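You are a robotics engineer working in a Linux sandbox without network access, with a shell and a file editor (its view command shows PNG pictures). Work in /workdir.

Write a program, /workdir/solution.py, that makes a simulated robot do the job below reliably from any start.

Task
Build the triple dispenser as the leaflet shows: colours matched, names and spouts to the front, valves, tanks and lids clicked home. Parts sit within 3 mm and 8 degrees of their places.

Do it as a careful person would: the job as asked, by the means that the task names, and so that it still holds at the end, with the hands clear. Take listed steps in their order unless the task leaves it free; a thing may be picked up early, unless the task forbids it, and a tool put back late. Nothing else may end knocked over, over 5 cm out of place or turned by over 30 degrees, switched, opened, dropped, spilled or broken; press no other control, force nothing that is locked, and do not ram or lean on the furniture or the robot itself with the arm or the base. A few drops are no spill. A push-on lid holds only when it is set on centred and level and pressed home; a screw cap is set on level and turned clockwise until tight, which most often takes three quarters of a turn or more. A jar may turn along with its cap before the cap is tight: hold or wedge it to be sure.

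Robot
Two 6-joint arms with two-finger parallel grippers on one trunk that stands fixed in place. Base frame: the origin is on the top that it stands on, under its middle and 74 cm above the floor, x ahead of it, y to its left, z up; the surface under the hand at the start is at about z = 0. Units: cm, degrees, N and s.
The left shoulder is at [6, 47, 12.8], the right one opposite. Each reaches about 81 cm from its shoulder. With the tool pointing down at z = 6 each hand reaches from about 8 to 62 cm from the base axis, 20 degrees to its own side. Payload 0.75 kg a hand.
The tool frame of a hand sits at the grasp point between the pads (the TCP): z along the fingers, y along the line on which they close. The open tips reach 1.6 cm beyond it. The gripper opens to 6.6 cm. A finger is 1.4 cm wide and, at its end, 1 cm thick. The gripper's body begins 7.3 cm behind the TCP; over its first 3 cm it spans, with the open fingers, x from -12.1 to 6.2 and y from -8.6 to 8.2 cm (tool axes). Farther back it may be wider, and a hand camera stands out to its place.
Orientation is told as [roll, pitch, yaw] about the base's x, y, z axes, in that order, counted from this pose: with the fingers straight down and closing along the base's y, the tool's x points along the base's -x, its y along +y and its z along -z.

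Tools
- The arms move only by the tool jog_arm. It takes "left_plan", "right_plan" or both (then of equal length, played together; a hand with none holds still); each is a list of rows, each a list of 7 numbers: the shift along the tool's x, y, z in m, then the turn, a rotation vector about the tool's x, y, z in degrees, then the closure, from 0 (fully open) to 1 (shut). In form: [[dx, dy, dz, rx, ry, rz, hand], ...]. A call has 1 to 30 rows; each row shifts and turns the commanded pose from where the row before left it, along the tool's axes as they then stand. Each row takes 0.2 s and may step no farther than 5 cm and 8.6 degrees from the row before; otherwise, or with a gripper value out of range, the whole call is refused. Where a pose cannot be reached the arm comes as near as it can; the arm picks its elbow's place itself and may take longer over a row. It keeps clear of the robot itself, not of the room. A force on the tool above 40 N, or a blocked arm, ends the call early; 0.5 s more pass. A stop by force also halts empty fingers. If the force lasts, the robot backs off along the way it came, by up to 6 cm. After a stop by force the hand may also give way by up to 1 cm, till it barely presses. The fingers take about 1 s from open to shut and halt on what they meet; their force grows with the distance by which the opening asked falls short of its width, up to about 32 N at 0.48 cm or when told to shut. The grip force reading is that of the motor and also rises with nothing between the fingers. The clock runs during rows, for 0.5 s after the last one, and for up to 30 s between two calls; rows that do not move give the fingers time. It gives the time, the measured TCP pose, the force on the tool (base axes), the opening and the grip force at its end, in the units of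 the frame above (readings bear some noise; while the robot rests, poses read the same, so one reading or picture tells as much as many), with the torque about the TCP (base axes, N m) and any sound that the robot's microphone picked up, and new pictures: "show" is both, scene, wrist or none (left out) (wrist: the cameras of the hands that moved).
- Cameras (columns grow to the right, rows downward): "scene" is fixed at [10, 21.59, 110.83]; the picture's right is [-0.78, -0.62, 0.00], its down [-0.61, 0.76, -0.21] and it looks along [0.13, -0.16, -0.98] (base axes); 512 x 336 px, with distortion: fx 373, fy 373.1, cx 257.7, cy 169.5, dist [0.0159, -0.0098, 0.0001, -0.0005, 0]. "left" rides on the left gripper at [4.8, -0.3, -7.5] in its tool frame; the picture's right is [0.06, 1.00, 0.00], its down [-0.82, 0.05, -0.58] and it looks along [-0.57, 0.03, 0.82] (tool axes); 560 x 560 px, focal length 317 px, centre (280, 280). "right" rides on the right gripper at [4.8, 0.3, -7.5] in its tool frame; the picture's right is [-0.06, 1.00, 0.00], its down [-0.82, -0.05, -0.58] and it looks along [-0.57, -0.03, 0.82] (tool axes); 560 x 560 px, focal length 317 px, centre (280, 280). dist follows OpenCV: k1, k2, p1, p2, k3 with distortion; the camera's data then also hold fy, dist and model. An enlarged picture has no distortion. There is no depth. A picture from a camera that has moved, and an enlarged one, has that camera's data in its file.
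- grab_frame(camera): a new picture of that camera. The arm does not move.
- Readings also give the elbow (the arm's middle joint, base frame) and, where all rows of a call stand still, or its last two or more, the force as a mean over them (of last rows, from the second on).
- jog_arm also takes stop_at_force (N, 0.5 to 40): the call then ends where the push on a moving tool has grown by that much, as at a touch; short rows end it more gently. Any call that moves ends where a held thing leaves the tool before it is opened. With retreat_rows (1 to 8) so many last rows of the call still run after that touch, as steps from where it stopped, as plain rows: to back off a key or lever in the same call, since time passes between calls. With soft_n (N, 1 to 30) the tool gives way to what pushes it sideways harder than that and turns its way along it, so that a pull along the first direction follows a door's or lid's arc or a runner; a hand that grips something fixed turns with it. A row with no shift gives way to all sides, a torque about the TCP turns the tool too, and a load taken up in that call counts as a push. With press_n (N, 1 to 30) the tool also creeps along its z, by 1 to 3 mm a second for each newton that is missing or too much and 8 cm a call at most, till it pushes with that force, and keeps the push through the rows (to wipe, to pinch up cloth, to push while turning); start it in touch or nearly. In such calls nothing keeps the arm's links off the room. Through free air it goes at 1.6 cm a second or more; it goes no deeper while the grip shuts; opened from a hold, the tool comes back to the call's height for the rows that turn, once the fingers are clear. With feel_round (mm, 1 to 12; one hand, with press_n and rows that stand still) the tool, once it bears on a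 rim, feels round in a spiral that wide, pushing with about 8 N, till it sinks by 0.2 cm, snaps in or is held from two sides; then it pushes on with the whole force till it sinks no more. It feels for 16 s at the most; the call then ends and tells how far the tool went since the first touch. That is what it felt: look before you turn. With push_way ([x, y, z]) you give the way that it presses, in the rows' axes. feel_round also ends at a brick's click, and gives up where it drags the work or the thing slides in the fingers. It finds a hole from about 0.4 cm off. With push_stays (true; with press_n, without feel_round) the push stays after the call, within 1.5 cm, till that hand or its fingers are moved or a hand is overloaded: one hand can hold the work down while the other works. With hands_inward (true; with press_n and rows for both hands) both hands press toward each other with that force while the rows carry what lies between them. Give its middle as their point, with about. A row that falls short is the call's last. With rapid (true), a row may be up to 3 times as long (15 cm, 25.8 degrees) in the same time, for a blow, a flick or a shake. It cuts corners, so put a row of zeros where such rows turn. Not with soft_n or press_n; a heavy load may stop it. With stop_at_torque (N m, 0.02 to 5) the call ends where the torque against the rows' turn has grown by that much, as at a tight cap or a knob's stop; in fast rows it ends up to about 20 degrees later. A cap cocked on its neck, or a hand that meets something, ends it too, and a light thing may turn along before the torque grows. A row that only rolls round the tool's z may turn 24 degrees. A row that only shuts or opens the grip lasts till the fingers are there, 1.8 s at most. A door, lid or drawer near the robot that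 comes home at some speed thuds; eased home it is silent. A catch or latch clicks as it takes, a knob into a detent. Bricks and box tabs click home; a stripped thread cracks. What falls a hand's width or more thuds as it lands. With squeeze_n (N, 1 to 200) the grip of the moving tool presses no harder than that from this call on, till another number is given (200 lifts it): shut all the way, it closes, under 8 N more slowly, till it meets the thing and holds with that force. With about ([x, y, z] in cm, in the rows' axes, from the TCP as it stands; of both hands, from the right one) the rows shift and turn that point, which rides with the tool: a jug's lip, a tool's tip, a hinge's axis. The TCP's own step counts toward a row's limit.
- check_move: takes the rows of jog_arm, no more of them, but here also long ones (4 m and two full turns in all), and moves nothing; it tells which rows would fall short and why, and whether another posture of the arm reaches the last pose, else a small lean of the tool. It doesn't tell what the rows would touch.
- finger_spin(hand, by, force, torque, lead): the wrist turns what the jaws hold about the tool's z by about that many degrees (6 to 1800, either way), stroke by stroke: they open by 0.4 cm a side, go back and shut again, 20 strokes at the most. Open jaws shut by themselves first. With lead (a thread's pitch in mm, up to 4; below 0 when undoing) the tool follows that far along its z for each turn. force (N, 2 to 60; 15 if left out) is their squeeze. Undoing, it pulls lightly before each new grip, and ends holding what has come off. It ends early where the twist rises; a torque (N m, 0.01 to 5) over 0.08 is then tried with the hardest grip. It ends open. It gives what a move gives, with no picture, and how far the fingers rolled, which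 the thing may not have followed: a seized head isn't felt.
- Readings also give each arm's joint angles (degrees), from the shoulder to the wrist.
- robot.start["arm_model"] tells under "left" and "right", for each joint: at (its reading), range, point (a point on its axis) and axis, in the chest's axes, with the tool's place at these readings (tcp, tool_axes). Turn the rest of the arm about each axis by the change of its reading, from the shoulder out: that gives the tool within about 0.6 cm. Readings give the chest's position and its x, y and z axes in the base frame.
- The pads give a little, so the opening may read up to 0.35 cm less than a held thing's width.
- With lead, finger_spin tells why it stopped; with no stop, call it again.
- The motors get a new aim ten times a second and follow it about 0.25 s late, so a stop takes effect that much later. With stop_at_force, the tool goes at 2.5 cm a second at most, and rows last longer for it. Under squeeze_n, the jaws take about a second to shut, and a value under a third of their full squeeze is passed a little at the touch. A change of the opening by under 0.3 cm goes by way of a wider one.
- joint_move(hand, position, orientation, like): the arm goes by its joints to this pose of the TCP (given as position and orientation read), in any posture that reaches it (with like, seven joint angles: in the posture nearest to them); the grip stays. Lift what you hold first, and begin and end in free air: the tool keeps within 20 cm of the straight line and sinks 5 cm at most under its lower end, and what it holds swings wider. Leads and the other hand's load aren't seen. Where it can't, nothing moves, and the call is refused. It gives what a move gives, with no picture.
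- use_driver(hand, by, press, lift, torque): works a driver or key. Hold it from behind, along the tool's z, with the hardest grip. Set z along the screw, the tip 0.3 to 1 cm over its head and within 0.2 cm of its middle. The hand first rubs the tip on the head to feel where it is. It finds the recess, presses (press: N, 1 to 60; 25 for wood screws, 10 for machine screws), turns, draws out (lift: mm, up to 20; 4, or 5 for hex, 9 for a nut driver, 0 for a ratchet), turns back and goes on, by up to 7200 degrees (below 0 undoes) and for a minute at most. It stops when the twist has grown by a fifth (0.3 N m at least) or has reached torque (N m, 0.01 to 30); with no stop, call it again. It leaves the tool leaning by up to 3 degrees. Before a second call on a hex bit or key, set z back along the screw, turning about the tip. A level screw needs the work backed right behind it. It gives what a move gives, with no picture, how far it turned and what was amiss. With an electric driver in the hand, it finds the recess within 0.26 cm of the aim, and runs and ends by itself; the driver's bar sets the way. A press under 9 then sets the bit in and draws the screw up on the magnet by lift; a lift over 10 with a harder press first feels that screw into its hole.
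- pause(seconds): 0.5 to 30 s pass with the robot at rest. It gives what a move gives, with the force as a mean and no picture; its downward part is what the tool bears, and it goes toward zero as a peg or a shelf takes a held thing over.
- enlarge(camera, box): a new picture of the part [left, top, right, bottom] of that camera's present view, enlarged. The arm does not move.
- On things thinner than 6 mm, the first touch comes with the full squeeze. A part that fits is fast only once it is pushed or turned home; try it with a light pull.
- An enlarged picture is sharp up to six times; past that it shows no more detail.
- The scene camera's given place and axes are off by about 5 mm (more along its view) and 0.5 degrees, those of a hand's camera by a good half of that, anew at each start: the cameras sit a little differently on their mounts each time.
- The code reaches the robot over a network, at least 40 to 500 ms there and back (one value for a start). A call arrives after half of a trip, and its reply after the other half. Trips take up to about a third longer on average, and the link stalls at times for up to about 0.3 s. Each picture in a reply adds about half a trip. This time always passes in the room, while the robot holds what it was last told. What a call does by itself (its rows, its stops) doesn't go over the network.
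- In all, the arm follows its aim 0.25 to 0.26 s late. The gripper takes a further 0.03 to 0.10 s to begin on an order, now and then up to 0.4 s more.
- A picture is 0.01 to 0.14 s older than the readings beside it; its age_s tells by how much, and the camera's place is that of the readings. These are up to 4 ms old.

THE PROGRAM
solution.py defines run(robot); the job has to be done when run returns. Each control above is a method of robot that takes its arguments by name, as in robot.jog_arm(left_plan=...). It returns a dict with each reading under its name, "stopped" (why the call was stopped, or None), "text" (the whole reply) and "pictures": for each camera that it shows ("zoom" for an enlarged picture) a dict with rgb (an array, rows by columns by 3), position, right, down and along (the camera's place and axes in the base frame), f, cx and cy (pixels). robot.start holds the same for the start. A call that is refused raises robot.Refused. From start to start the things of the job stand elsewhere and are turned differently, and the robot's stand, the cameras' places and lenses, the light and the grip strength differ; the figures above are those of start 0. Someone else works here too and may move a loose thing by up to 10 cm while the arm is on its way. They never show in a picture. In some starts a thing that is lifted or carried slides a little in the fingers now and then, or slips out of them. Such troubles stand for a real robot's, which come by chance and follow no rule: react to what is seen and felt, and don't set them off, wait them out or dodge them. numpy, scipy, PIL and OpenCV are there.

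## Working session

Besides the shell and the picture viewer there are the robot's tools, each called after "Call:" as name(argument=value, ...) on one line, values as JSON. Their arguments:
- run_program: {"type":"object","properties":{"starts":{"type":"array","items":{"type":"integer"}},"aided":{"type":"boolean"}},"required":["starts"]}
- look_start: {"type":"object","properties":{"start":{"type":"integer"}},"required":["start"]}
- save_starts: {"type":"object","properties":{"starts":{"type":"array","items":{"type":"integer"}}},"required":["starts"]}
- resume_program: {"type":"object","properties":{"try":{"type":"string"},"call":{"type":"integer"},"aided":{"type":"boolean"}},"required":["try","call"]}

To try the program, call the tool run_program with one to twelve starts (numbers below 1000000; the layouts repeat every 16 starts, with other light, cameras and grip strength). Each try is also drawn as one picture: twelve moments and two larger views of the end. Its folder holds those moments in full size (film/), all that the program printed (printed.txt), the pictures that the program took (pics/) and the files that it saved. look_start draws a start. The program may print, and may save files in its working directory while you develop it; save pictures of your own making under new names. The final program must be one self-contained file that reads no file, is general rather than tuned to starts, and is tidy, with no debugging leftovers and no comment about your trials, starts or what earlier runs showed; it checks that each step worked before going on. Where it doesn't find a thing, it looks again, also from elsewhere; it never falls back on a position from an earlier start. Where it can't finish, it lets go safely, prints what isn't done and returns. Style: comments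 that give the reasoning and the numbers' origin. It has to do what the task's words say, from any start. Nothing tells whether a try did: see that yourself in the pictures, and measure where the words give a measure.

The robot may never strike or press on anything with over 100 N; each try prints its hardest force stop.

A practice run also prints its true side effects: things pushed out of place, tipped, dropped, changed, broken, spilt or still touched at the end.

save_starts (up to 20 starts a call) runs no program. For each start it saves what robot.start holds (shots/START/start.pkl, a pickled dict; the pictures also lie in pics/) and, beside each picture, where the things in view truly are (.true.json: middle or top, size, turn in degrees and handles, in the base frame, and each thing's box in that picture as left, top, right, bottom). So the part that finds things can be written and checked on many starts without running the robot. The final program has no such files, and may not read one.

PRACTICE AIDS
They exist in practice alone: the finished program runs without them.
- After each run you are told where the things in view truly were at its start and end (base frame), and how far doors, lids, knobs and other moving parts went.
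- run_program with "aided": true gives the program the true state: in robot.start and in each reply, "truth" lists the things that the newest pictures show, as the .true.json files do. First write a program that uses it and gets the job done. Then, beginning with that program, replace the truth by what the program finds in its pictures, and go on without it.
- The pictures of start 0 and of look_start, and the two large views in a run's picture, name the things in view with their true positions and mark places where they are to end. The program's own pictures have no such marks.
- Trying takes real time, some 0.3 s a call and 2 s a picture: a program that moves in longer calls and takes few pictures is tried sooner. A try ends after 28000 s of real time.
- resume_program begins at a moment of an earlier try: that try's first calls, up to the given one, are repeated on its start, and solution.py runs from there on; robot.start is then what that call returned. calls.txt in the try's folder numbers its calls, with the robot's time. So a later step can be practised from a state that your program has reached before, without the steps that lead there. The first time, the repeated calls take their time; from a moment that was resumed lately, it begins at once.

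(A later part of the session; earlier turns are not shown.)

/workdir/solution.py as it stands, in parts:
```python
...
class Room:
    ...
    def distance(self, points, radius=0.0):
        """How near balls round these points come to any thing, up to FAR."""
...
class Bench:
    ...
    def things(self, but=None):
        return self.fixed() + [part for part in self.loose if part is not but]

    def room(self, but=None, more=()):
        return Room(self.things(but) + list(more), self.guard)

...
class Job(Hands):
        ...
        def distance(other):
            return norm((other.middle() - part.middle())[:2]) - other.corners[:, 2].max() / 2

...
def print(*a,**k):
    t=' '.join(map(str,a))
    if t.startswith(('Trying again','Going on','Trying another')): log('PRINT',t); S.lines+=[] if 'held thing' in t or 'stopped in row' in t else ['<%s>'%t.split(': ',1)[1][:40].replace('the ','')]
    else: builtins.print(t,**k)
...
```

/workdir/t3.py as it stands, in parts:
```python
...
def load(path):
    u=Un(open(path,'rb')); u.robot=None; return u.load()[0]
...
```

```bash
cd /workdir && cat > nw.py <<'E'
import sys,runpy,pickle,numpy as np,types
G=runpy.run_path('solution.py'); g=G['run'].__globals__
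class R: pass
u=G['Un'](open(sys.argv[1],'rb')); u.robot=R(); job,side,goal=u.load()
arm=job.arms[side]; room=job.room(); pts=G['hand_points'](round(arm.opening,1))
print('opening',arm.opening)
for name,pose in (('start',arm.pose()),('goal',goal)):
    L=G['ladder'](room,side,pose,pts); print(name,len(L))
    for q,low in L[::3]:
        _,sh,el,wr,_,_,tool=G['links'](q,side); limbs=np.r_[np.linspace(sh[:3,3],el[:3,3],7)[4:],np.linspace(el[:3,3],wr[:3,3],8)]
        print('  ',q,'low %.1f hand %.1f limbs %.1f'%(low,room.distance(G['apply'](tool,pts)),room.distance(limbs,3.5)), [str(t) for t in job.things() if G['Room']([t],None).distance(G['apply'](tool,pts))<2])
E
python3 nw.py runs/057_start4002/noway_84.pkl; grep -n '== green plate' runs/057_start4002/detail.txt
```

```text
opening 3.76
start 22
   [-86.40  -2.33 118.58  38.40  48.88 -78.66] low 11.6 hand 4.0 limbs 4.0 []
   [-86.40  -5.57 113.01  34.37  55.99 -72.07] low 16.1 hand 4.0 limbs 4.0 []
   [-86.40  -7.50 106.28  31.60  63.26 -66.60] low 20.6 hand 4.0 limbs 4.0 []
   [-86.40  -8.16  98.35  29.73  70.65 -61.85] low 25.1 hand 4.0 limbs 4.0 []
   [-86.40  -7.55  89.07  28.56  78.22 -57.47] low 29.6 hand 4.0 limbs 4.0 []
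   [-86.40  -5.56  78.08  27.97  86.15 -53.17] low 34.1 hand 4.0 limbs 4.0 []
   [-86.40  -1.85  64.53  28.01  94.85 -48.55] low 38.6 hand 4.0 limbs 4.0 []
   [-86.40   4.85  45.69  29.06 105.52 -42.67] low 43.1 hand 4.0 limbs 4.0 []
goal 22
   [-78.92  48.14  35.89  -0.00  92.21 117.11] low 9.8 hand 1.3 limbs 4.0 ['robot']
   [-78.92  44.81  33.70  -0.00  93.73 117.11] low 14.1 hand 1.2 limbs 4.0 ['robot']
   [-78.92  43.63  27.46  -0.00  97.15 117.11] low 18.4 hand 0.9 limbs 4.0 ['robot']
   [-78.32  36.92  32.25  -0.05  91.06 117.71] low 22.6 hand 0.8 limbs 4.0 ['robot']
   [-77.13  32.69  32.86  -0.14  86.68 118.91] low 26.8 hand 1.3 limbs 4.0 ['robot']
   [-76.53  29.33  32.33  -0.20  82.58 119.51] low 31.1 hand 1.3 limbs 4.0 ['robot']
   [-76.53  26.78  30.78  -0.21  78.68 119.52] low 35.4 hand 1.0 limbs 4.0 ['robot']
   [-76.52  25.91  26.63  -0.22  75.70 119.53] low 39.8 hand 1.1 limbs 4.0 ['robot']
76:== green plate [17.04 -9.41] left tilt 0 cost 1.5 -> green t143 c84 [-62.63  11.32 115.12   0.00  53.56  26.84]
127:== green plate [17.04 -9.41] left tilt -8 cost 1.7 -> green t200 c120 [ -64.61   15.61  108.92    3.78   62.79 -157.02]
```

```bash
cd /workdir && rm -rf src_v7 && cp -r src src_v7
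```

```text
(no output)
```

Call:
run_program(starts=[202,203,204,205,206,207,208,209,210,211,212,213])

```text
start 202: the program ran to its end; ended at 1177 s after 709 calls; force stops 0; side effects: none; picture: runs/058_start202/film.png
truly, at the start (base frame, cm): name plate middle [49.9, -11.7, 1.2], turned -57.0 degrees; rubber seal middle [51.3, -1.4, 0.5], turned -23.0 degrees; strainer middle [44.2, -0.2, 1.5], turned -130.0 degrees; name plate middle [62.6, -30.4, 1.2], turned 174.0 degrees; rubber seal middle [31.7, 33.7, 0.5], turned 176.0 degrees; strainer middle [14.1, -8.3, 1.5], turned 142.0 degrees; name plate middle [23.1, -4.1, 1.2], turned 67.0 degrees; rubber seal middle [46.4, 16.1, 0.5], turned -177.0 degrees; strainer middle [35.9, -50.2, 1.5], turned 23.0 degrees; dosing valve middle [18.3, 32.6, 2.6], turned -102.0 degrees; dispenser tank middle [39.8, 21.3, 4.0], turned -84.0 degrees; tank lid middle [49.9, -30.2, 1.2], turned -53.0 degrees; dosing valve middle [19.4, 9.3, 2.6], turned -139.0 degrees; dispenser tank middle [46.4, 29.1, 4.0], turned -79.0 degrees; tank lid middle [38.3, -19.0, 1.2], turned 133.0 degrees; dosing valve middle [18.1, 19.2, 2.6], turned 17.0 degrees
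truly, at the end (base frame, cm): name plate middle [27.3, 8.5, 1.8], turned -90.0 degrees; strainer middle [36.5, -8.6, 14.1], turned -91.0 degrees; name plate middle [27.3, 0.0, 1.8], turned -89.0 degrees; name plate middle [27.3, -8.5, 1.8], turned -90.0 degrees; rubber seal middle [36.5, 0.0, 6.9], turned -159.0 degrees; dosing valve middle [35.2, 8.5, 5.4], turned -90.0 degrees; dispenser tank middle [36.5, 8.5, 10.4], turned -109.0 degrees; tank lid middle [36.5, 8.5, 14.8], turned -73.0 degrees; dosing valve middle [35.2, 0.0, 5.4], turned -90.0 degrees; dispenser tank middle [36.5, 0.0, 10.4], turned -121.0 degrees; tank lid middle [36.5, 0.0, 14.8], turned 52.0 degrees; dosing valve middle [35.2, -8.5, 5.4], turned -90.0 degrees; dispenser tank middle [36.5, -8.5, 10.4], turned -33.0 degrees; tank lid middle [36.5, -8.5, 14.8], turned -83.0 degrees
base [36.33 -0.61  0.03 -0.77] n 18 least 15 fronts? 1 t 97.0
The dispenser is built.
o.pla r0 wedge1; o.val r-40 snap ease10>6; g.tan l-16 x2 | TOPt snap, pop . PINCHv snap; b.lid r-32 x4 | TOPl . snap .
owed 0 cpu 157

start 203: the program ran to its end; ended at 1197 s after 674 calls; force stops 0; side effects: none; picture: runs/058_start203/film.png
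truly, at the start (base frame, cm): name plate middle [17.8, -23.3, 1.2], turned 150.0 degrees; rubber seal middle [53.9, 3.9, 0.5], turned -169.0 degrees; strainer middle [49.8, -16.3, 1.5], turned -50.0 degrees; name plate middle [53.0, -25.2, 1.2], turned -170.0 degrees; rubber seal middle [50.7, 56.0, 0.5], turned -76.0 degrees; strainer middle [16.0, 2.0, 1.5], turned 50.0 degrees; name plate middle [24.6, -20.6, 1.2], turned 104.0 degrees; rubber seal middle [52.5, 17.2, 0.5], turned 21.0 degrees; strainer middle [46.5, 0.8, 1.5], turned 20.0 degrees; dosing valve middle [30.9, 50.6, 2.6], turned 137.0 degrees; dispenser tank middle [54.5, 39.5, 4.0], turned -112.0 degrees; tank lid middle [44.1, -35.7, 1.2], turned -118.0 degrees; dosing valve middle [33.2, 29.0, 2.6], turned -62.0 degrees; dispenser tank middle [46.5, 50.1, 4.0], turned -101.0 degrees; tank lid middle [36.1, -11.5, 1.2], turned 175.0 degrees; dosing valve middle [31.6, 39.4, 2.6], turned -82.0 degrees
truly, at the end (base frame, cm): name plate middle [27.3, 18.5, 1.8], turned -90.0 degrees; rubber seal middle [36.5, 1.5, 6.9], turned 150.0 degrees; strainer middle [36.5, 1.6, 14.1], turned -31.0 degrees; name plate middle [27.3, 10.0, 1.8], turned -90.0 degrees; name plate middle [27.3, 1.5, 1.8], turned -90.0 degrees; strainer middle [36.6, 10.0, 14.1], turned -30.0 degrees; dosing valve middle [35.2, 18.5, 5.4], turned -90.0 degrees; dispenser tank middle [36.5, 18.5, 10.4], turned -148.0 degrees; tank lid middle [36.5, 18.5, 14.8], turned -20.0 degrees; dosing valve middle [35.2, 10.0, 5.4], turned -90.0 degrees; dispenser tank middle [36.5, 10.0, 10.4], turned -161.0 degrees; tank lid middle [36.5, 10.0, 14.9], turned -124.0 degrees; dosing valve middle [35.2, 1.5, 5.4], turned -90.0 degrees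; dispenser tank middle [36.5, 1.5, 10.4], turned -142.0 degrees; tank lid middle [36.5, 1.5, 14.8], turned 162.0 degrees
base [36.72  9.78 -0.09 -0.35] n 17 least 14 fronts? 2 t 98.8
The dispenser is built.
o.tan l-8 | TOPt . snap, pop . PINCHv snap; str r-40 pop | PINCHv snap; o.lid r-16 | TOPl . . snap, pop . PINCHv snap
owed 0 cpu 153

start 204: the program ran to its end; ended at 1070 s after 727 calls; force stops 0; side effects: none; picture: runs/058_start204/film.png
truly, at the start (base frame, cm): name plate middle [17.5, 3.0, 1.2], turned -28.0 degrees; rubber seal middle [25.0, 48.5, 0.5], turned 35.0 degrees; strainer middle [50.3, 24.6, 1.5], turned -146.0 degrees; name plate middle [54.1, -11.5, 1.2], turned -109.0 degrees; rubber seal middle [43.5, 23.2, 0.5], turned -110.0 degrees; strainer middle [45.4, 1.8, 1.5], turned -66.0 degrees; name plate middle [23.6, -10.6, 1.2], turned -144.0 degrees; rubber seal middle [21.0, 21.3, 0.5], turned -178.0 degrees; strainer middle [35.2, -21.1, 1.5], turned -72.0 degrees; dosing valve middle [21.7, 37.0, 2.6], turned -4.0 degrees; dispenser tank middle [57.3, 36.3, 4.0], turned -86.0 degrees; tank lid middle [50.7, -29.9, 1.2], turned -25.0 degrees; dosing valve middle [30.9, 30.5, 2.6], turned -103.0 degrees; dispenser tank middle [54.4, 47.3, 4.0], turned -63.0 degrees; tank lid middle [31.9, -9.7, 1.2], turned -67.0 degrees; dosing valve middle [30.3, 39.6, 2.6], turned -79.0 degrees
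truly, at the end (base frame, cm): name plate middle [27.3, 18.5, 1.8], turned -90.0 degrees; name plate middle [27.3, 10.0, 1.8], turned -90.0 degrees; rubber seal middle [36.5, 1.6, 6.9], turned 169.0 degrees; strainer middle [36.5, 10.0, 14.1], turned -108.0 degrees; name plate middle [27.3, 1.6, 1.8], turned -90.0 degrees; dosing valve middle [35.2, 18.5, 5.4], turned -90.0 degrees; dispenser tank middle [36.5, 18.5, 10.4], turned -121.0 degrees; tank lid middle [36.5, 18.5, 14.8], turned 75.0 degrees; dosing valve middle [35.2, 10.0, 5.4], turned -90.0 degrees; dispenser tank middle [36.5, 10.0, 10.4], turned -121.0 degrees; tank lid middle [36.5, 10.0, 14.8], turned -108.0 degrees; dosing valve middle [35.2, 1.5, 5.4], turned -90.0 degrees; dispenser tank middle [36.5, 1.5, 10.4], turned -172.0 degrees; tank lid middle [36.5, 1.5, 14.8], turned -123.0 degrees
base [36.67  9.74 -0.07 -0.33] n 18 least 20 fronts? 0 t 87.8
The dispenser is built.
o.val l0 wedge1 snap; !val c211 ; <left arm ended early: out of reach, >; b.tan l0 | TOPt . snap, pop . PINCHv snap; g.tan l0 | TOPt snap, pop . PINCHv snap; str r-40 pop | PINCHv snap
owed 0 cpu 162

start 205: the program ran to its end; ended at 1236 s after 689 calls; force stops 0; side effects: none; picture: runs/058_start205/film.png
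truly, at the start (base frame, cm): name plate middle [43.3, 13.6, 1.2], turned -69.0 degrees; rubber seal middle [53.4, -2.1, 0.5], turned -44.0 degrees; strainer middle [48.5, -9.3, 1.5], turned 121.0 degrees; name plate middle [56.3, -18.7, 1.2], turned 40.0 degrees; rubber seal middle [48.9, 22.4, 0.5], turned -58.0 degrees; strainer middle [53.0, -34.3, 1.5], turned -77.0 degrees; name plate middle [47.0, -26.5, 1.2], turned 141.0 degrees; rubber seal middle [53.0, 28.5, 0.5], turned 157.0 degrees; strainer middle [46.0, 3.6, 1.5], turned 178.0 degrees; dosing valve middle [23.9, 47.5, 2.6], turned -80.0 degrees; dispenser tank middle [40.8, 42.3, 4.0], turned -4.0 degrees; tank lid middle [27.4, -18.0, 1.2], turned 84.0 degrees; dosing valve middle [32.2, 31.1, 2.6], turned -66.0 degrees; dispenser tank middle [51.3, 48.7, 4.0], turned 9.0 degrees; tank lid middle [39.8, -10.7, 1.2], turned -81.0 degrees; dosing valve middle [17.7, 28.5, 2.6], turned -62.0 degrees
truly, at the end (base frame, cm): name plate middle [27.3, 18.5, 1.8], turned -90.0 degrees; rubber seal middle [36.5, 1.5, 6.9], turned -22.0 degrees; name plate middle [27.3, 10.0, 1.8], turned -90.0 degrees; name plate middle [27.3, 1.5, 1.8], turned -90.0 degrees; strainer middle [36.5, 18.5, 14.1], turned 156.0 degrees; dosing valve middle [35.2, 18.5, 5.4], turned -90.0 degrees; dispenser tank middle [36.5, 18.5, 10.4], turned -43.0 degrees; tank lid middle [36.5, 18.5, 14.8], turned 105.0 degrees; dosing valve middle [35.2, 10.0, 5.4], turned -90.0 degrees; dispenser tank middle [36.5, 10.0, 10.4], turned -48.0 degrees; tank lid middle [36.5, 10.0, 14.8], turned -120.0 degrees; dosing valve middle [35.2, 1.5, 5.4], turned -90.0 degrees; dispenser tank middle [36.5, 1.5, 10.4], turned -97.0 degrees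; tank lid middle [36.5, 1.5, 14.9], turned -34.0 degrees
base [36.21 10.14 -0.04  0.12] n 18 least 15 fronts? 0 t 102.8
The dispenser is built.
b.pla l0 ease11>0; b.val l0 wedge1 snap; o.val l0 snap ease10>-4; sea l0 wedge1; g.tan l0 x2 | TOPt snap, pop . PINCHv snap; g.lid r-40 x3 | TOPl . snap .
owed 0 cpu 146

start 206: the program ran to its end; ended at 1169 s after 732 calls; force stops 0; side effects: none; picture: runs/058_start206/film.png
truly, at the start (base frame, cm): name plate middle [15.1, -24.1, 1.2], turned -147.0 degrees; rubber seal middle [40.6, 28.3, 0.5], turned -116.0 degrees; strainer middle [46.2, 16.9, 1.5], turned 22.0 degrees; name plate middle [42.3, -16.9, 1.2], turned 66.0 degrees; rubber seal middle [11.9, 35.0, 0.5], turned -78.0 degrees; strainer middle [57.7, -28.2, 1.5], turned -150.0 degrees; name plate middle [44.9, 2.1, 1.2], turned -71.0 degrees; rubber seal middle [58.1, 47.8, 0.5], turned 65.0 degrees; strainer middle [19.5, -5.0, 1.5], turned -97.0 degrees; dosing valve middle [25.8, 50.2, 2.6], turned -136.0 degrees; dispenser tank middle [42.0, 37.5, 4.0], turned -177.0 degrees; tank lid middle [43.5, -36.8, 1.2], turned 82.0 degrees; dosing valve middle [24.8, 27.8, 2.6], turned -59.0 degrees; dispenser tank middle [46.9, 47.7, 4.0], turned -87.0 degrees; tank lid middle [35.2, -13.8, 1.2], turned 34.0 degrees; dosing valve middle [30.8, 38.3, 2.6], turned -82.0 degrees
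truly, at the end (base frame, cm): name plate middle [27.3, 18.5, 1.8], turned -90.0 degrees; name plate middle [27.3, 10.0, 1.8], turned -91.0 degrees; rubber seal middle [36.5, 1.5, 6.9], turned -159.0 degrees; name plate middle [27.3, 1.5, 1.8], turned -90.0 degrees; dosing valve middle [35.2, 18.5, 5.4], turned -90.0 degrees; dispenser tank middle [36.5, 18.5, 10.4], turned 164.0 degrees; tank lid middle [36.5, 18.5, 14.8], turned -179.0 degrees; dosing valve middle [35.2, 10.0, 5.4], turned -90.0 degrees; dispenser tank middle [36.5, 10.0, 10.4], turned -147.0 degrees; tank lid middle [36.5, 10.0, 14.8], turned 59.0 degrees; dosing valve middle [35.2, 1.5, 5.4], turned -90.0 degrees; dispenser tank middle [36.5, 1.5, 10.4], turned -141.0 degrees; tank lid middle [36.5, 1.5, 14.8], turned 116.0 degrees
base [37.00 10.23 -0.03  0.46] n 18 least 11 fronts? 0 t 91.4
The dispenser is built.
b.pla r-40 x2 wedge1; sea l16 wedge1; o.tan l-8 | TOPt snap, pop . PINCHv snap; o.lid r-16 x3 | TOPl snap, pop . PINCHv snap; b.lid l0 | TOPl snap, pop . PINCHv snap
owed 0 cpu 190

start 207: the program ran to its end; ended at 1044 s after 749 calls; force stops 0; side effects: none; picture: runs/058_start207/film.png
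truly, at the start (base frame, cm): name plate middle [44.7, 4.0, 1.2], turned 117.0 degrees; rubber seal middle [39.5, 3.3, 0.5], turned -15.0 degrees; strainer middle [12.9, 10.2, 1.5], turned -65.0 degrees; name plate middle [46.2, -26.2, 1.2], turned -56.0 degrees; rubber seal middle [43.2, 22.0, 0.5], turned 27.0 degrees; strainer middle [26.4, -26.0, 1.5], turned -171.0 degrees; name plate middle [57.2, -13.1, 1.2], turned 23.0 degrees; rubber seal middle [51.1, 44.5, 0.5], turned 177.0 degrees; strainer middle [19.8, -18.2, 1.5], turned 87.0 degrees; dosing valve middle [34.9, 56.4, 2.6], turned 133.0 degrees; dispenser tank middle [35.9, 41.4, 4.0], turned -92.0 degrees; tank lid middle [33.3, -23.3, 1.2], turned -90.0 degrees; dosing valve middle [12.9, 32.7, 2.6], turned -90.0 degrees; dispenser tank middle [47.9, 51.1, 4.0], turned -98.0 degrees; tank lid middle [40.9, -4.6, 1.2], turned -84.0 degrees; dosing valve middle [19.8, 47.3, 2.6], turned -121.0 degrees
truly, at the end (base frame, cm): name plate middle [22.3, 23.5, 1.8], turned -90.0 degrees; name plate middle [22.3, 15.0, 1.8], turned -90.0 degrees; name plate middle [22.3, 6.5, 1.8], turned -90.0 degrees; rubber seal middle [31.5, 6.5, 6.9], turned -163.0 degrees; dosing valve middle [30.2, 23.5, 5.4], turned -90.0 degrees; dispenser tank middle [31.5, 23.5, 10.4], turned -112.0 degrees; tank lid middle [31.5, 23.5, 14.8], turned -7.0 degrees; dosing valve middle [30.2, 15.0, 5.4], turned -90.0 degrees; dispenser tank middle [31.5, 15.0, 10.4], turned -157.0 degrees; tank lid middle [31.5, 15.0, 14.8], turned -64.0 degrees; dosing valve middle [30.2, 6.5, 5.4], turned -90.0 degrees; dispenser tank middle [31.5, 6.5, 10.4], turned -135.0 degrees; tank lid middle [31.5, 6.5, 14.8], turned 46.0 degrees
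base [31.97 14.75 -0.07  0.40] n 18 least 18 fronts? 0 t 82.9
The dispenser is built.
g.pla r-24 x3; !val c258 ; <there is no room for hand at gre>; g.tan l0 | TOPt snap, pop . PINCHv snap; o.lid l-8 x2 | TOPl snap, pop . PINCHv snap
owed 0 cpu 157

start 208: the program ran to its end; ended at 1221 s after 698 calls; force stops 0; side effects: none; picture: runs/058_start208/film.png
truly, at the start (base frame, cm): name plate middle [15.7, -16.6, 1.2], turned 131.0 degrees; rubber seal middle [16.5, 18.6, 0.5], turned 110.0 degrees; strainer middle [23.8, 10.5, 1.5], turned 38.0 degrees; name plate middle [49.3, -20.2, 1.2], turned -143.0 degrees; strainer middle [49.9, -0.7, 1.5], turned -83.0 degrees; name plate middle [52.6, -6.6, 1.2], turned -10.0 degrees; rubber seal middle [32.6, 40.7, 0.5], turned -85.0 degrees; strainer middle [38.5, -18.6, 1.5], turned -115.0 degrees; dosing valve middle [31.1, 49.5, 2.6], turned 72.0 degrees; dispenser tank middle [40.4, 32.2, 4.0], turned -92.0 degrees; tank lid middle [38.9, -28.6, 1.2], turned 55.0 degrees; dosing valve middle [30.9, 30.4, 2.6], turned -95.0 degrees; dispenser tank middle [51.8, 42.2, 4.0], turned -171.0 degrees; tank lid middle [41.2, -9.5, 1.2], turned -82.0 degrees; dosing valve middle [40.6, 40.3, 2.6], turned -96.0 degrees; dispenser tank middle [47.1, 22.1, 4.0], turned -97.0 degrees
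truly, at the end (base frame, cm): name plate middle [27.3, 18.5, 1.8], turned -90.0 degrees; name plate middle [27.3, 10.0, 1.8], turned -90.0 degrees; rubber seal middle [36.5, 1.6, 6.9], turned -95.0 degrees; strainer middle [36.5, 10.0, 14.1], turned -105.0 degrees; name plate middle [27.3, 1.5, 1.8], turned -91.0 degrees; dosing valve middle [35.2, 18.5, 5.4], turned -90.0 degrees; dispenser tank middle [36.5, 18.5, 10.4], turned -107.0 degrees; tank lid middle [36.5, 18.5, 14.8], turned 152.0 degrees; dosing valve middle [35.2, 10.0, 5.4], turned -90.0 degrees; dispenser tank middle [36.5, 10.0, 10.4], turned 130.0 degrees; tank lid middle [36.5, 10.0, 14.8], turned -120.0 degrees; dosing valve middle [35.2, 1.5, 5.4], turned -90.0 degrees; dispenser tank middle [36.5, 1.5, 10.4], turned -140.0 degrees; tank lid middle [36.5, 1.5, 14.8], turned -99.0 degrees
base [36.32 10.14 -0.14  0.46] n 18 least 17 fronts? 2 t 101.4
The dispenser is built.
b.pla l-24 x2 wedge1; g.tan l0 | TOPt snap, pop . PINCHv snap; o.tan l-8 | TOPt snap, pop . PINCHv snap
owed 0 cpu 164

start 209: the program ran to its end; ended at 1514 s after 885 calls; force stops 0; side effects: none; picture: runs/058_start209/film.png
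truly, at the start (base frame, cm): name plate middle [16.1, -18.5, 1.2], turned 119.0 degrees; rubber seal middle [39.6, 12.6, 0.5], turned 169.0 degrees; strainer middle [20.7, -26.2, 1.5], turned -81.0 degrees; name plate middle [11.8, -29.9, 1.2], turned -66.0 degrees; rubber seal middle [28.7, 42.5, 0.5], turned 70.0 degrees; strainer middle [44.3, -15.2, 1.5], turned -53.0 degrees; name plate middle [28.1, -16.0, 1.2], turned 112.0 degrees; rubber seal middle [44.1, 44.1, 0.5], turned 79.0 degrees; strainer middle [56.9, -20.2, 1.5], turned 43.0 degrees; dosing valve middle [26.4, 50.3, 2.6], turned 126.0 degrees; dispenser tank middle [40.8, 33.2, 4.0], turned -65.0 degrees; tank lid middle [46.6, -33.4, 1.2], turned -57.0 degrees; dosing valve middle [31.5, 24.4, 2.6], turned -70.0 degrees; dispenser tank middle [55.1, 39.7, 4.0], turned 177.0 degrees; tank lid middle [36.6, -16.0, 1.2], turned -91.0 degrees; dosing valve middle [21.9, 35.2, 2.6], turned -110.0 degrees
truly, at the end (base frame, cm): name plate middle [22.3, 13.5, 1.8], turned -90.0 degrees; name plate middle [22.3, 5.0, 1.8], turned -90.0 degrees; name plate middle [22.3, -3.5, 1.8], turned -90.0 degrees; dosing valve middle [30.2, 13.5, 5.4], turned -90.0 degrees; dispenser tank middle [31.5, 13.5, 10.4], turned -106.0 degrees; tank lid middle [31.5, 13.5, 14.8], turned 47.0 degrees; dosing valve middle [30.2, 5.0, 5.4], turned -90.0 degrees; dispenser tank middle [31.5, 5.0, 10.4], turned 112.0 degrees; tank lid middle [31.5, 5.0, 14.8], turned -112.0 degrees; dosing valve middle [30.2, -3.5, 5.4], turned -90.0 degrees; dispenser tank middle [31.5, -3.5, 10.4], turned -120.0 degrees; tank lid middle [31.5, -3.5, 14.9], turned -36.0 degrees
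base [31.39  4.93 -0.04 -0.09] n 18 least 16 fronts? 2 t 93.4
The dispenser is built.
o.pla r0 ease12>5; sea l-8 x2 seat=inf seat=inf; <seal does not sit in its place.>; X-; X-; X-; X-; X-; X-; X-; X-; X-; X90; X0; !tan c556 ; X0; str r-40 pop | PINCHv snap
owed 0 cpu 220

start 210: the program ran to its end; ended at 1074 s after 665 calls; force stops 0; side effects: none; picture: runs/058_start210/film.png
truly, at the start (base frame, cm): name plate middle [41.2, 0.3, 1.2], turned -171.0 degrees; rubber seal middle [59.2, 54.8, 0.5], turned 148.0 degrees; strainer middle [50.4, -15.4, 1.5], turned -110.0 degrees; name plate middle [16.5, -9.5, 1.2], turned 164.0 degrees; rubber seal middle [47.2, 29.0, 0.5], turned -23.0 degrees; name plate middle [42.3, 5.5, 1.2], turned 2.0 degrees; rubber seal middle [47.2, 59.6, 0.5], turned 26.0 degrees; strainer middle [47.7, -7.2, 1.5], turned 91.0 degrees; dosing valve middle [26.6, 56.5, 2.6], turned -108.0 degrees; dispenser tank middle [33.9, 42.4, 4.0], turned -87.0 degrees; tank lid middle [25.7, -23.2, 1.2], turned -142.0 degrees; dosing valve middle [17.6, 32.9, 2.6], turned -79.0 degrees; dispenser tank middle [48.1, 44.2, 4.0], turned -105.0 degrees; tank lid middle [26.4, -5.5, 1.2], turned -80.0 degrees; dosing valve middle [21.9, 43.6, 2.6], turned -81.0 degrees; dispenser tank middle [38.9, 29.5, 4.0], turned -120.0 degrees
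truly, at the end (base frame, cm): name plate middle [22.3, 23.6, 1.8], turned -90.0 degrees; rubber seal middle [31.5, 6.5, 6.9], turned 87.0 degrees; name plate middle [22.3, 15.0, 1.8], turned -90.0 degrees; rubber seal middle [31.5, 15.0, 6.9], turned -44.0 degrees; name plate middle [22.3, 6.5, 1.8], turned -90.0 degrees; dosing valve middle [30.2, 23.5, 5.4], turned -90.0 degrees; dispenser tank middle [31.5, 23.5, 10.4], turned -111.0 degrees; tank lid middle [31.5, 23.5, 14.8], turned -60.0 degrees; dosing valve middle [30.2, 15.0, 5.4], turned -90.0 degrees; dispenser tank middle [31.5, 15.0, 10.4], turned -171.0 degrees; tank lid middle [31.5, 15.0, 14.8], turned -60.0 degrees; dosing valve middle [30.2, 6.5, 5.4], turned -90.0 degrees; dispenser tank middle [31.5, 6.5, 10.4], turned -123.0 degrees; tank lid middle [31.5, 6.5, 14.8], turned -93.0 degrees
base [31.68 15.18 -0.05  0.04] n 18 least 9 fronts? 1 t 91.7
The dispenser is built.
b.pla l16 wedge0 ease15>1
owed 0 cpu 149

start 211: the program ran to its end; ended at 1368 s after 778 calls; force stops 0; side effects: none; picture: runs/058_start211/film.png
truly, at the start (base frame, cm): name plate middle [25.9, -28.7, 1.2], turned 62.0 degrees; rubber seal middle [53.4, 49.4, 0.5], turned 150.0 degrees; strainer middle [20.1, 6.1, 1.5], turned -56.0 degrees; name plate middle [51.5, -9.8, 1.2], turned 132.0 degrees; rubber seal middle [37.2, 27.1, 0.5], turned 146.0 degrees; strainer middle [46.7, 18.3, 1.5], turned -60.0 degrees; name plate middle [51.8, -3.0, 1.2], turned -152.0 degrees; rubber seal middle [38.0, 34.9, 0.5], turned 89.0 degrees; strainer middle [56.8, -18.5, 1.5], turned 5.0 degrees; dosing valve middle [19.6, 38.5, 2.6], turned -64.0 degrees; dispenser tank middle [47.5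, 38.3, 4.0], turned -104.0 degrees; tank lid middle [43.0, -30.0, 1.2], turned 62.0 degrees; dosing valve middle [28.7, 29.0, 2.6], turned -72.0 degrees; dispenser tank middle [34.9, 54.8, 4.0], turned -98.0 degrees; tank lid middle [43.9, -4.4, 1.2], turned -117.0 degrees; dosing valve middle [36.1, 41.7, 2.6], turned -74.0 degrees
truly, at the end (base frame, cm): name plate middle [27.3, 18.5, 1.8], turned -90.0 degrees; name plate middle [27.3, 10.0, 1.8], turned -90.0 degrees; rubber seal middle [36.5, 10.0, 6.9], turned 137.0 degrees; name plate middle [27.3, 1.5, 1.8], turned -90.0 degrees; dosing valve middle [35.2, 18.5, 5.4], turned -90.0 degrees; dispenser tank middle [36.5, 18.5, 10.4], turned -130.0 degrees; tank lid middle [36.5, 18.5, 14.8], turned 162.0 degrees; dosing valve middle [35.2, 10.0, 5.4], turned -90.0 degrees; dispenser tank middle [36.5, 10.0, 10.4], turned 179.0 degrees; tank lid middle [36.5, 10.0, 14.8], turned -155.0 degrees; dosing valve middle [35.2, 1.5, 5.4], turned -90.0 degrees; dispenser tank middle [36.5, 1.5, 10.4], turned -161.0 degrees; tank lid middle [36.5, 1.5, 14.8], turned 117.0 degrees
base [36.78  9.72 -0.02 -0.57] n 18 least 18 fronts? 0 t 104.5
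The dispenser is built.
o.pla r-16 x2 ease10>7; !pla c89 ; <blue plate is not where it was.>; !val c247 ; <there is no room for hand at blu>; b.val l16 snap ease10>11; !sea c375 ; <there is no room for hand at sea>; b.tan l0 | TOPt snap, pop . PINCHv snap; o.tan l-8 | TOPt . snap, pop . PINCHv snap; str r-16 x3
owed 0 cpu 176

start 212: the program ran to its end; ended at 1576 s after 877 calls; force stops 0; side effects: none; picture: runs/058_start212/film.png
truly, at the start (base frame, cm): name plate middle [32.7, -19.8, 1.2], turned 107.0 degrees; rubber seal middle [33.3, 56.7, 0.5], turned 90.0 degrees; strainer middle [22.1, -27.9, 1.5], turned -103.0 degrees; name plate middle [19.8, -14.7, 1.2], turned -59.0 degrees; rubber seal middle [18.3, 8.4, 0.5], turned 143.0 degrees; strainer middle [53.4, -28.7, 1.5], turned -129.0 degrees; name plate middle [46.2, -7.8, 1.2], turned -81.0 degrees; rubber seal middle [44.7, 24.4, 0.5], turned -62.0 degrees; strainer middle [49.9, 8.5, 1.5], turned -125.0 degrees; dosing valve middle [22.1, 50.5, 2.6], turned -78.0 degrees; dispenser tank middle [42.4, 39.6, 4.0], turned -62.0 degrees; tank lid middle [40.8, -30.7, 1.2], turned 103.0 degrees; dosing valve middle [21.3, 26.7, 2.6], turned -96.0 degrees; dispenser tank middle [47.5, 51.0, 4.0], turned -162.0 degrees; tank lid middle [29.5, -11.2, 1.2], turned -14.0 degrees; dosing valve middle [29.7, 37.5, 2.6], turned -121.0 degrees
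truly, at the end (base frame, cm): name plate middle [27.3, 18.5, 1.8], turned -90.0 degrees; name plate middle [27.3, 10.0, 1.8], turned -90.0 degrees; name plate middle [27.3, 1.5, 1.8], turned -90.0 degrees; dosing valve middle [35.2, 18.5, 5.4], turned -90.0 degrees; dispenser tank middle [36.5, 18.5, 10.4], turned -83.0 degrees; tank lid middle [36.5, 18.5, 14.9], turned 167.0 degrees; dosing valve middle [35.2, 10.0, 5.4], turned -90.0 degrees; dispenser tank middle [36.5, 10.0, 10.4], turned 154.0 degrees; tank lid middle [36.5, 10.0, 14.8], turned -33.0 degrees; dosing valve middle [35.2, 1.5, 5.4], turned -90.0 degrees; dispenser tank middle [36.5, 1.5, 10.4], turned 53.0 degrees; tank lid middle [36.5, 1.5, 14.8], turned -109.0 degrees
base [36.79  9.54 -0.09 -0.21] n 18 least 15 fronts? 2 t 95.9
The dispenser is built.
sea l0 x3; sea l0 pop wedge1 | PINCHv snap; b.tan l0 | TOPt snap, pop . PINCHv snap; !tan c413 ; X0; !lid c660 ; X180; X90; !lid c717 ; <there is no room for hand at blu>; !lid c743 ; <there is no clear way.>; X90; X0
owed 0 cpu 212

start 213: the program ran to its end; ended at 1011 s after 692 calls; force stops 0; side effects: none; picture: runs/058_start213/film.png
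truly, at the start (base frame, cm): name plate middle [14.1, -26.2, 1.2], turned -143.0 degrees; rubber seal middle [17.3, 15.7, 0.5], turned -140.0 degrees; strainer middle [17.5, -2.9, 1.5], turned -115.0 degrees; name plate middle [45.6, -29.7, 1.2], turned -103.0 degrees; rubber seal middle [50.7, 24.9, 0.5], turned -133.0 degrees; strainer middle [51.9, -5.5, 1.5], turned 165.0 degrees; name plate middle [54.3, -13.5, 1.2], turned 102.0 degrees; rubber seal middle [19.4, 24.3, 0.5], turned 120.0 degrees; strainer middle [60.3, -12.2, 1.5], turned -9.0 degrees; dosing valve middle [19.7, 40.0, 2.6], turned -124.0 degrees; dispenser tank middle [45.4, 39.6, 4.0], turned -64.0 degrees; tank lid middle [29.3, -22.6, 1.2], turned 87.0 degrees; dosing valve middle [30.4, 30.7, 2.6], turned -94.0 degrees; dispenser tank middle [51.0, 51.0, 4.0], turned -111.0 degrees; tank lid middle [32.2, -13.1, 1.2], turned -77.0 degrees; dosing valve middle [32.5, 44.5, 2.6], turned 21.0 degrees
truly, at the end (base frame, cm): name plate middle [27.3, 18.5, 1.8], turned -90.0 degrees; rubber seal middle [36.5, 1.5, 6.9], turned -106.0 degrees; name plate middle [27.3, 10.0, 1.8], turned -90.0 degrees; name plate middle [27.3, 1.5, 1.8], turned -90.0 degrees; dosing valve middle [35.2, 18.5, 5.4], turned -90.0 degrees; dispenser tank middle [36.5, 18.5, 10.4], turned -102.0 degrees; tank lid middle [36.5, 18.5, 14.8], turned 168.0 degrees; dosing valve middle [35.2, 10.0, 5.4], turned -90.0 degrees; dispenser tank middle [36.5, 10.0, 10.4], turned -171.0 degrees; tank lid middle [36.5, 10.0, 14.8], turned -57.0 degrees; dosing valve middle [35.2, 1.5, 5.4], turned -90.0 degrees; dispenser tank middle [36.5, 1.5, 10.4], turned -141.0 degrees; tank lid middle [36.5, 1.5, 14.8], turned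 44.0 degrees
base [36.21 10.19 -0.06  0.90] n 18 least 4 fronts? 0 t 84.8
The dispenser is built.
!sea c260 ; <seal is not where it was.>; g.tan l0 wedge1 | TOPt snap .
owed 0 cpu 151
```

```bash
cd /workdir; D=runs/058_start209/detail.txt; n=$(grep -n 'does not sit' $D | head -1 | cut -d: -f1); sed -n "$((n-62)),$((n+1))p" $D | cut -c1-150; sed -n "$((n+1)),\$p" $D | grep -E 'examine|^==|TROUBLE|HEARD thud' | head -40 | cut -c1-190
```

```text
    c275 [ 0.02  0.09  0.55  0.02  0.03 -0.09] F [ 1.40 -1.20  2.20] step [ 0.00  0.61  0.67 -0.18 -1.30]
  lower [0.05 0.60 0.60] from [ 0.02  0.09  0.55  0.02  0.03 -0.09] drag 2.5
    c276 [ 0.02  0.09 -0.02  0.02  0.03 -0.08] F [ 1.20 -1.10  2.20] step [ 0.00  0.47  0.24 -0.14 -0.72]
      fit 80 held c279 32 1.00 [ 0.02 -0.00 -0.01  0.02  0.05  0.00] [0.03 0.02 0.05]
      held moved [-0.02  0.01  0.01 -0.00  0.06 -0.00] w 2.44 True
      fit 81 base True c281 221 0.91 [ 0.07 -0.01 -0.01 -0.04 -0.06  0.02] [0.01 0.01 0.03]
      fit 82 held c281 32 1.00 [-0.00 -0.00  0.00  0.03  0.09  0.00] [0.03 0.01 0.04]
      held moved [ 0.00 -0.00 -0.00  0.01  0.09 -0.00] w 2.44 True
  approach (2.6,) from [ 0.08  0.27  4.93  0.18 -0.09 -0.25]
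    c282 [ 0.13 -0.01  4.06  0.11  0.02 -0.36] F [ 1.50 -1.50  2.20] step [ 0.00  0.32  0.94 -0.41 -1.48]
    c283 [-0.09 -0.09  3.24 -0.32  0.35 -0.06] F [ 0.50 -1.30  2.00] step [ 0.00  0.09  1.27 -0.22 -1.37]
    c284 [-0.01 -0.05  2.67 -0.26  0.04 -0.15] F [ 1.50 -1.50  2.30] step [ 0.00  0.21  0.88  0.25 -1.05]
      fit 83 base True c285 160 0.94 [ 0.03  0.05 -0.04  0.27 -0.07 -0.03] [0.02 0.01 0.03]
      fit 84 held c285 75 1.00 [-0.02  0.00  0.03  0.02  0.08  0.00] [0.02 0.01 0.03]
      held moved [ 0.02 -0.00 -0.03  0.00  0.08 -0.00] w 2.44 True
  lower [1.50 0.37 0.60] from [-0.08  0.05  2.71 -0.13  0.11 -0.11] drag 2.3
    c286 [-0.03 -0.04  2.38 -0.16  0.16 -0.12] F [ 1.10 -1.70  2.50] step [ 0.00  0.23  0.32  0.06 -0.58]
    c287 [-0.06 -0.02  1.88 -0.08  0.21 -0.11] F [ 1.00 -1.90  2.20] step [-0.00  0.14  0.48  0.07 -0.60]
    c288 [-0.03 -0.06  1.61 -0.16  0.16 -0.11] F [ 1.20 -1.80  2.30] step [ 0.00  0.16  0.46  0.10 -0.63]
    c289 [-0.02 -0.01  1.46 -0.17  0.16 -0.11] F [ 0.50 -1.40  2.80] step [-0.00  0.03  0.17  0.09 -0.17]
  lower [0.12 0.40] from [-0.02 -0.01  1.46 -0.17  0.16 -0.11] drag 2.3
    c290 [ 0.03 -0.06  1.22 -0.34  0.06 -0.11] F [ 1.20 -2.90  3.10] step [-0.00  0.18  0.48 -0.00 -0.66]
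    c291 [ 0.03 -0.08  0.72 -0.34  0.06 -0.11] F [ 1.40 -2.00  2.50] step [ 0.00  0.19  0.47 -0.00 -0.66]
    c292 [ 0.02 -0.07  0.32 -0.26  0.11 -0.11] F [ 1.10 -2.50  2.80] step [-0.00  0.20  0.45 -0.00 -0.65]
    c293 [ 0.03 -0.06  0.14 -0.35  0.06 -0.01] F [ 1.20 -2.60  2.80] step [-0.00  0.10  0.22 -0.00 -0.32]
DONE sea l0 
      fit 85 base True c296 282 0.94 [ 0.04 -0.01  0.02 -0.06 -0.15  0.09] [0.01 0.01 0.02]
      fit 86 seated seal -0.01 c296 41 0.98 [ 0.02 -0.00 -0.02 -0.18  0.34 -0.07] [0.03 0.03 0.08]

== seal [44.07 43.73] left tilt -8 cost 0.7 -> orange t479 c296 [-63.54  39.96  57.19   0.50  74.86  -3.54]
      fit 87 table c298 33 1.00 [-0.00 -0.00  0.03 -0.00 -0.04 -0.01] [0.04 0.02 0.12]
      fit 88 table c300 41 1.00 [-0.01 -0.00  0.00 -0.01  0.01  0.01] [0.04 0.01 0.07]
  approach (0.6,) from [-0.27 -0.09  3.94 -0.35  0.02 -0.02]
    c301 [-0.04  0.08  3.13  0.22  0.03  0.06] F [1.90 0.10 2.60] step [-0.06  1.18  0.27  0.31 -1.48]
    c302 [-0.01 -0.01  2.30  0.03 -0.27  0.14] F [1.70 0.10 2.50] step [ 0.00  0.94  0.60 -0.18 -1.57]
    c303 [-0.01 -0.03  1.36  0.03 -0.28  0.15] F [ 1.50 -0.20  2.30] step [ 0.00  1.04  0.48  0.06 -1.38]
    c304 [-0.01 -0.03  0.68  0.03  0.02  0.25] F [ 1.60 -0.20  2.30] step [ 0.00  0.98  0.37  0.12 -1.20]
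  lower [0.05 0.60 0.60] from [-0.01 -0.03  0.68  0.03  0.02  0.25] drag 2.6
    c305 [-0.05 -0.03  0.07  0.03  0.42 -0.05] F [1.20 0.30 2.10] step [-0.00  0.73  0.37  0.10 -1.11]
      fit 89 held c308 31 1.00 [ 0.05  0.00  0.01 -0.02  0.04  0.01] [0.05 0.02 0.06]
      held moved [-0.05  0.00 -0.00  0.02  0.04 -0.01] w 2.44 True
      fit 90 base True c310 167 0.93 [ 0.04 -0.05  0.01 -0.13  0.03  0.05] [0.02 0.01 0.03]
      fit 91 held c310 31 0.00 [-0.00  0.00  0.00  0.00  0.01 -0.00] [0.06 0.02 0.07]
      fit 92 sought c310 33 1.00 [-0.64 -0.00 -0.09  0.02 -3.52  0.03] [0.06 0.02 0.08]
      held moved [ 0.08 -0.00  0.52 -0.03  3.48 -0.03] w 2.4 True
      fit 93 base True c313 160 0.93 [ 0.03 -0.07 -0.00 -0.17  0.08 -0.01] [0.02 0.01 0.03]
      fit 94 held c313 33 1.00 [ 0.02 -0.00 -0.01 -0.05 -1.18  0.06] [0.05 0.01 0.06]
      held moved [ 0.01  0.00  0.02  0.04 -1.18 -0.07] w 2.4 True
  approach (2.6,) from [-0.05  0.18  4.98 -1.08 -0.86  0.11]
    c314 [ 0.01  0.02  4.36 -1.41 -0.98  0.12] F [ 4.40 -9.40  1.60] step [ 0.08  0.06  1.43 -0.06 -1.80]
    c315 [ 0.01  0.02  3.63 -1.63 -1.00  0.11] F [ 4.30 -8.70  1.80] step [-0.00  0.14  1.39 -0.02 -1.48]
    c316 [-0.02  0.00  3.29 -1.63 -1.00  0.11] F [ 4.00 -8.40  1.40] step [-0.00  0.13  0.67 -0.03 -0.76]
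    c317 [-0.04 -0.01  2.70 -1.63 -0.99  0.11] F [ 1.50 -2.60  2.20] step [-0.00  2.23  0.86  0.04 -0.98]
      fit 95 base True c318 128 0.95 [ 0.06 -0.00 -0.08  0.25 -0.03  0.14] [0.03 0.01 0.03]
      fit 96 held c318 79 1.00 [ 0.01  0.00 -0.01 -0.04 -1.37 -0.01] [0.03 0.01 0.04]
      held moved [ 0.02  0.00  0.01  0.03 -1.37 -0.00] w 2.4 True
   TEXT c319 stopped in row 5 (left hand): the held thing left the tool; the commanded pose is now the measured one []
DONE sea l-8 x2 
      fit 97 base True c322 153 0.94 [ 0.00 -0.08  0.05 -0.21  0.09 -0.05] [0.02 0.01 0.03]
      fit 98 seated seal inf c322 37 0.00 [0.00 0.00 0.00 0.00 0.00 0.00] [0.10 0.10 0.40]
      fit 99 base True c325 159 0.92 [ 0.07 -0.04 -0.02 -0.22  0.03  0.12] [0.03 0.01 0.03]
      fit 100 seated seal inf c325 31 0.10 [ 0.04 -0.03  0.71  0.89  1.24 -0.04] [0.10 0.09 0.14]
PRINT Trying again: the seal does not sit in its place.
 = examine seal [31.38 -3.59  6.97] c325
 = examine seal [31.38 -3.59  6.97] c325
   examined False 2 middle [35.09 -4.59  3.05] tilt 90 resting False fallen False front True truth None
 = examine seal [28.25 -1.38  1.37] c333
   examined False 2 middle [28.65 -1.51  2.09] tilt 90 resting False fallen False front True truth None
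 = examine seal [29.02 -8.03  0.53] c342
   examined False 2 middle [33.46 -7.52  0.74] tilt 85 resting False fallen False front True truth None
 = examine seal [34.60 -3.41  0.46] c348
   examined False 4 middle [34.64 -2.48  1.28] tilt 89 resting True fallen False front True truth None
 = examine seal [54.20 -4.62  6.10] c365
   examined False 4 middle [55.35 -1.00  4.71] tilt 88 resting False fallen False front True truth None
 = examine seal [53.69 -0.98  5.15] c380
   examined False 2 middle [55.45 -1.21  3.28] tilt 50 resting False fallen False front True truth None
 = examine seal [28.19 10.82  1.20] c392
   examined False 2 middle [29.23 12.58  1.92] tilt 76 resting False fallen False front True truth None
 = examine seal [32.46 -7.96  0.47] c399
   examined False 4 middle [34.57 -4.28  2.54] tilt 90 resting False fallen False front True truth None
 = examine seal [ 42.92 -14.89   3.50] c414
   examined False 2 middle [36.91 -9.70  3.48] tilt 46 resting False fallen False front True truth None
 = examine seal [ 29.41 -46.92   0.52] c424
   examined True 4 middle [ 29.30 -46.84   1.30] tilt 90 resting True fallen True front True truth None
== seal [ 28.86 -46.92] right tilt 32 cost 3.2 -> [ 38.45 -44.97] t804 c437 [ 28.65   5.78 150.51 -99.03  41.29 148.64]
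 = examine seal [ 38.66 -44.93   0.97] c460
   examined True 4 middle [ 38.39 -44.84   0.45] tilt 0 resting True fallen False front True truth None
== seal [ 38.39 -44.84] right tilt 0 cost 0.0 -> orange t866 c472 [59.68 32.20 70.77  0.00 77.03 -0.27]
== blue tank [40.88 33.09] left tilt 0 cost 0.0 -> blue t912 c502 [-52.88  13.79  90.04   0.00  76.17   7.15]
== green tank [55.33 39.48] left tilt 0 cost 0.0 -> green t977 c542 [-58.88  27.86  68.21   0.00  83.94   1.19]
TROUBLE the left arm ended early: stopped in row 4 (left hand): the held thing left the tool; the commanded pose is now the measured one []
 = examine green tank [54.55 39.48  3.96] c558
   examined True 4 middle [54.52 39.47  4.01] tilt 0 resting True fallen False front True truth None
== green tank [54.52 39.47] left tilt 0 cost 0.0 -> green t1022 c570 [-58.87  27.86  68.21   0.00  83.94   1.19]
== orange tank [45.76 23.63] left tilt -16 cost 1.3 -> orange t1084 c611 [-63.69  32.27  62.04   1.06  69.72  -3.83]
== strainer [ 20.61 -26.34] right tilt 0 cost 0.0 -> orange t1145 c655 [59.66 30.28 58.48  0.00 91.24 -0.25]
== strainer [ 44.23 -15.41] right tilt -16 cost 1.9 -> green t1189 c683 [64.35 34.80 51.98 -1.25 77.26  4.54]
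== strainer [ 56.52 -20.25] right tilt -40 cost 3.4 -> blue t1230 c712 [69.05 35.19 58.88 -8.07 46.57 12.59]
== orange lid [ 32.00 -25.84] right tilt 0 cost 1.8 -> orange t1306 c758 [59.65 30.30 59.50  0.00 90.21 -0.24]
== green lid [ 36.65 -16.09] right tilt -16 cost 3.6 -> green t1370 c797 [64.34 35.01 52.67 -1.27 76.37  4.60]
== blue lid [ 46.46 -33.48] right tilt -40 cost 5.3 -> blue t1430 c837 [69.00 35.89 58.67 -8.14 46.08 12.68]
```

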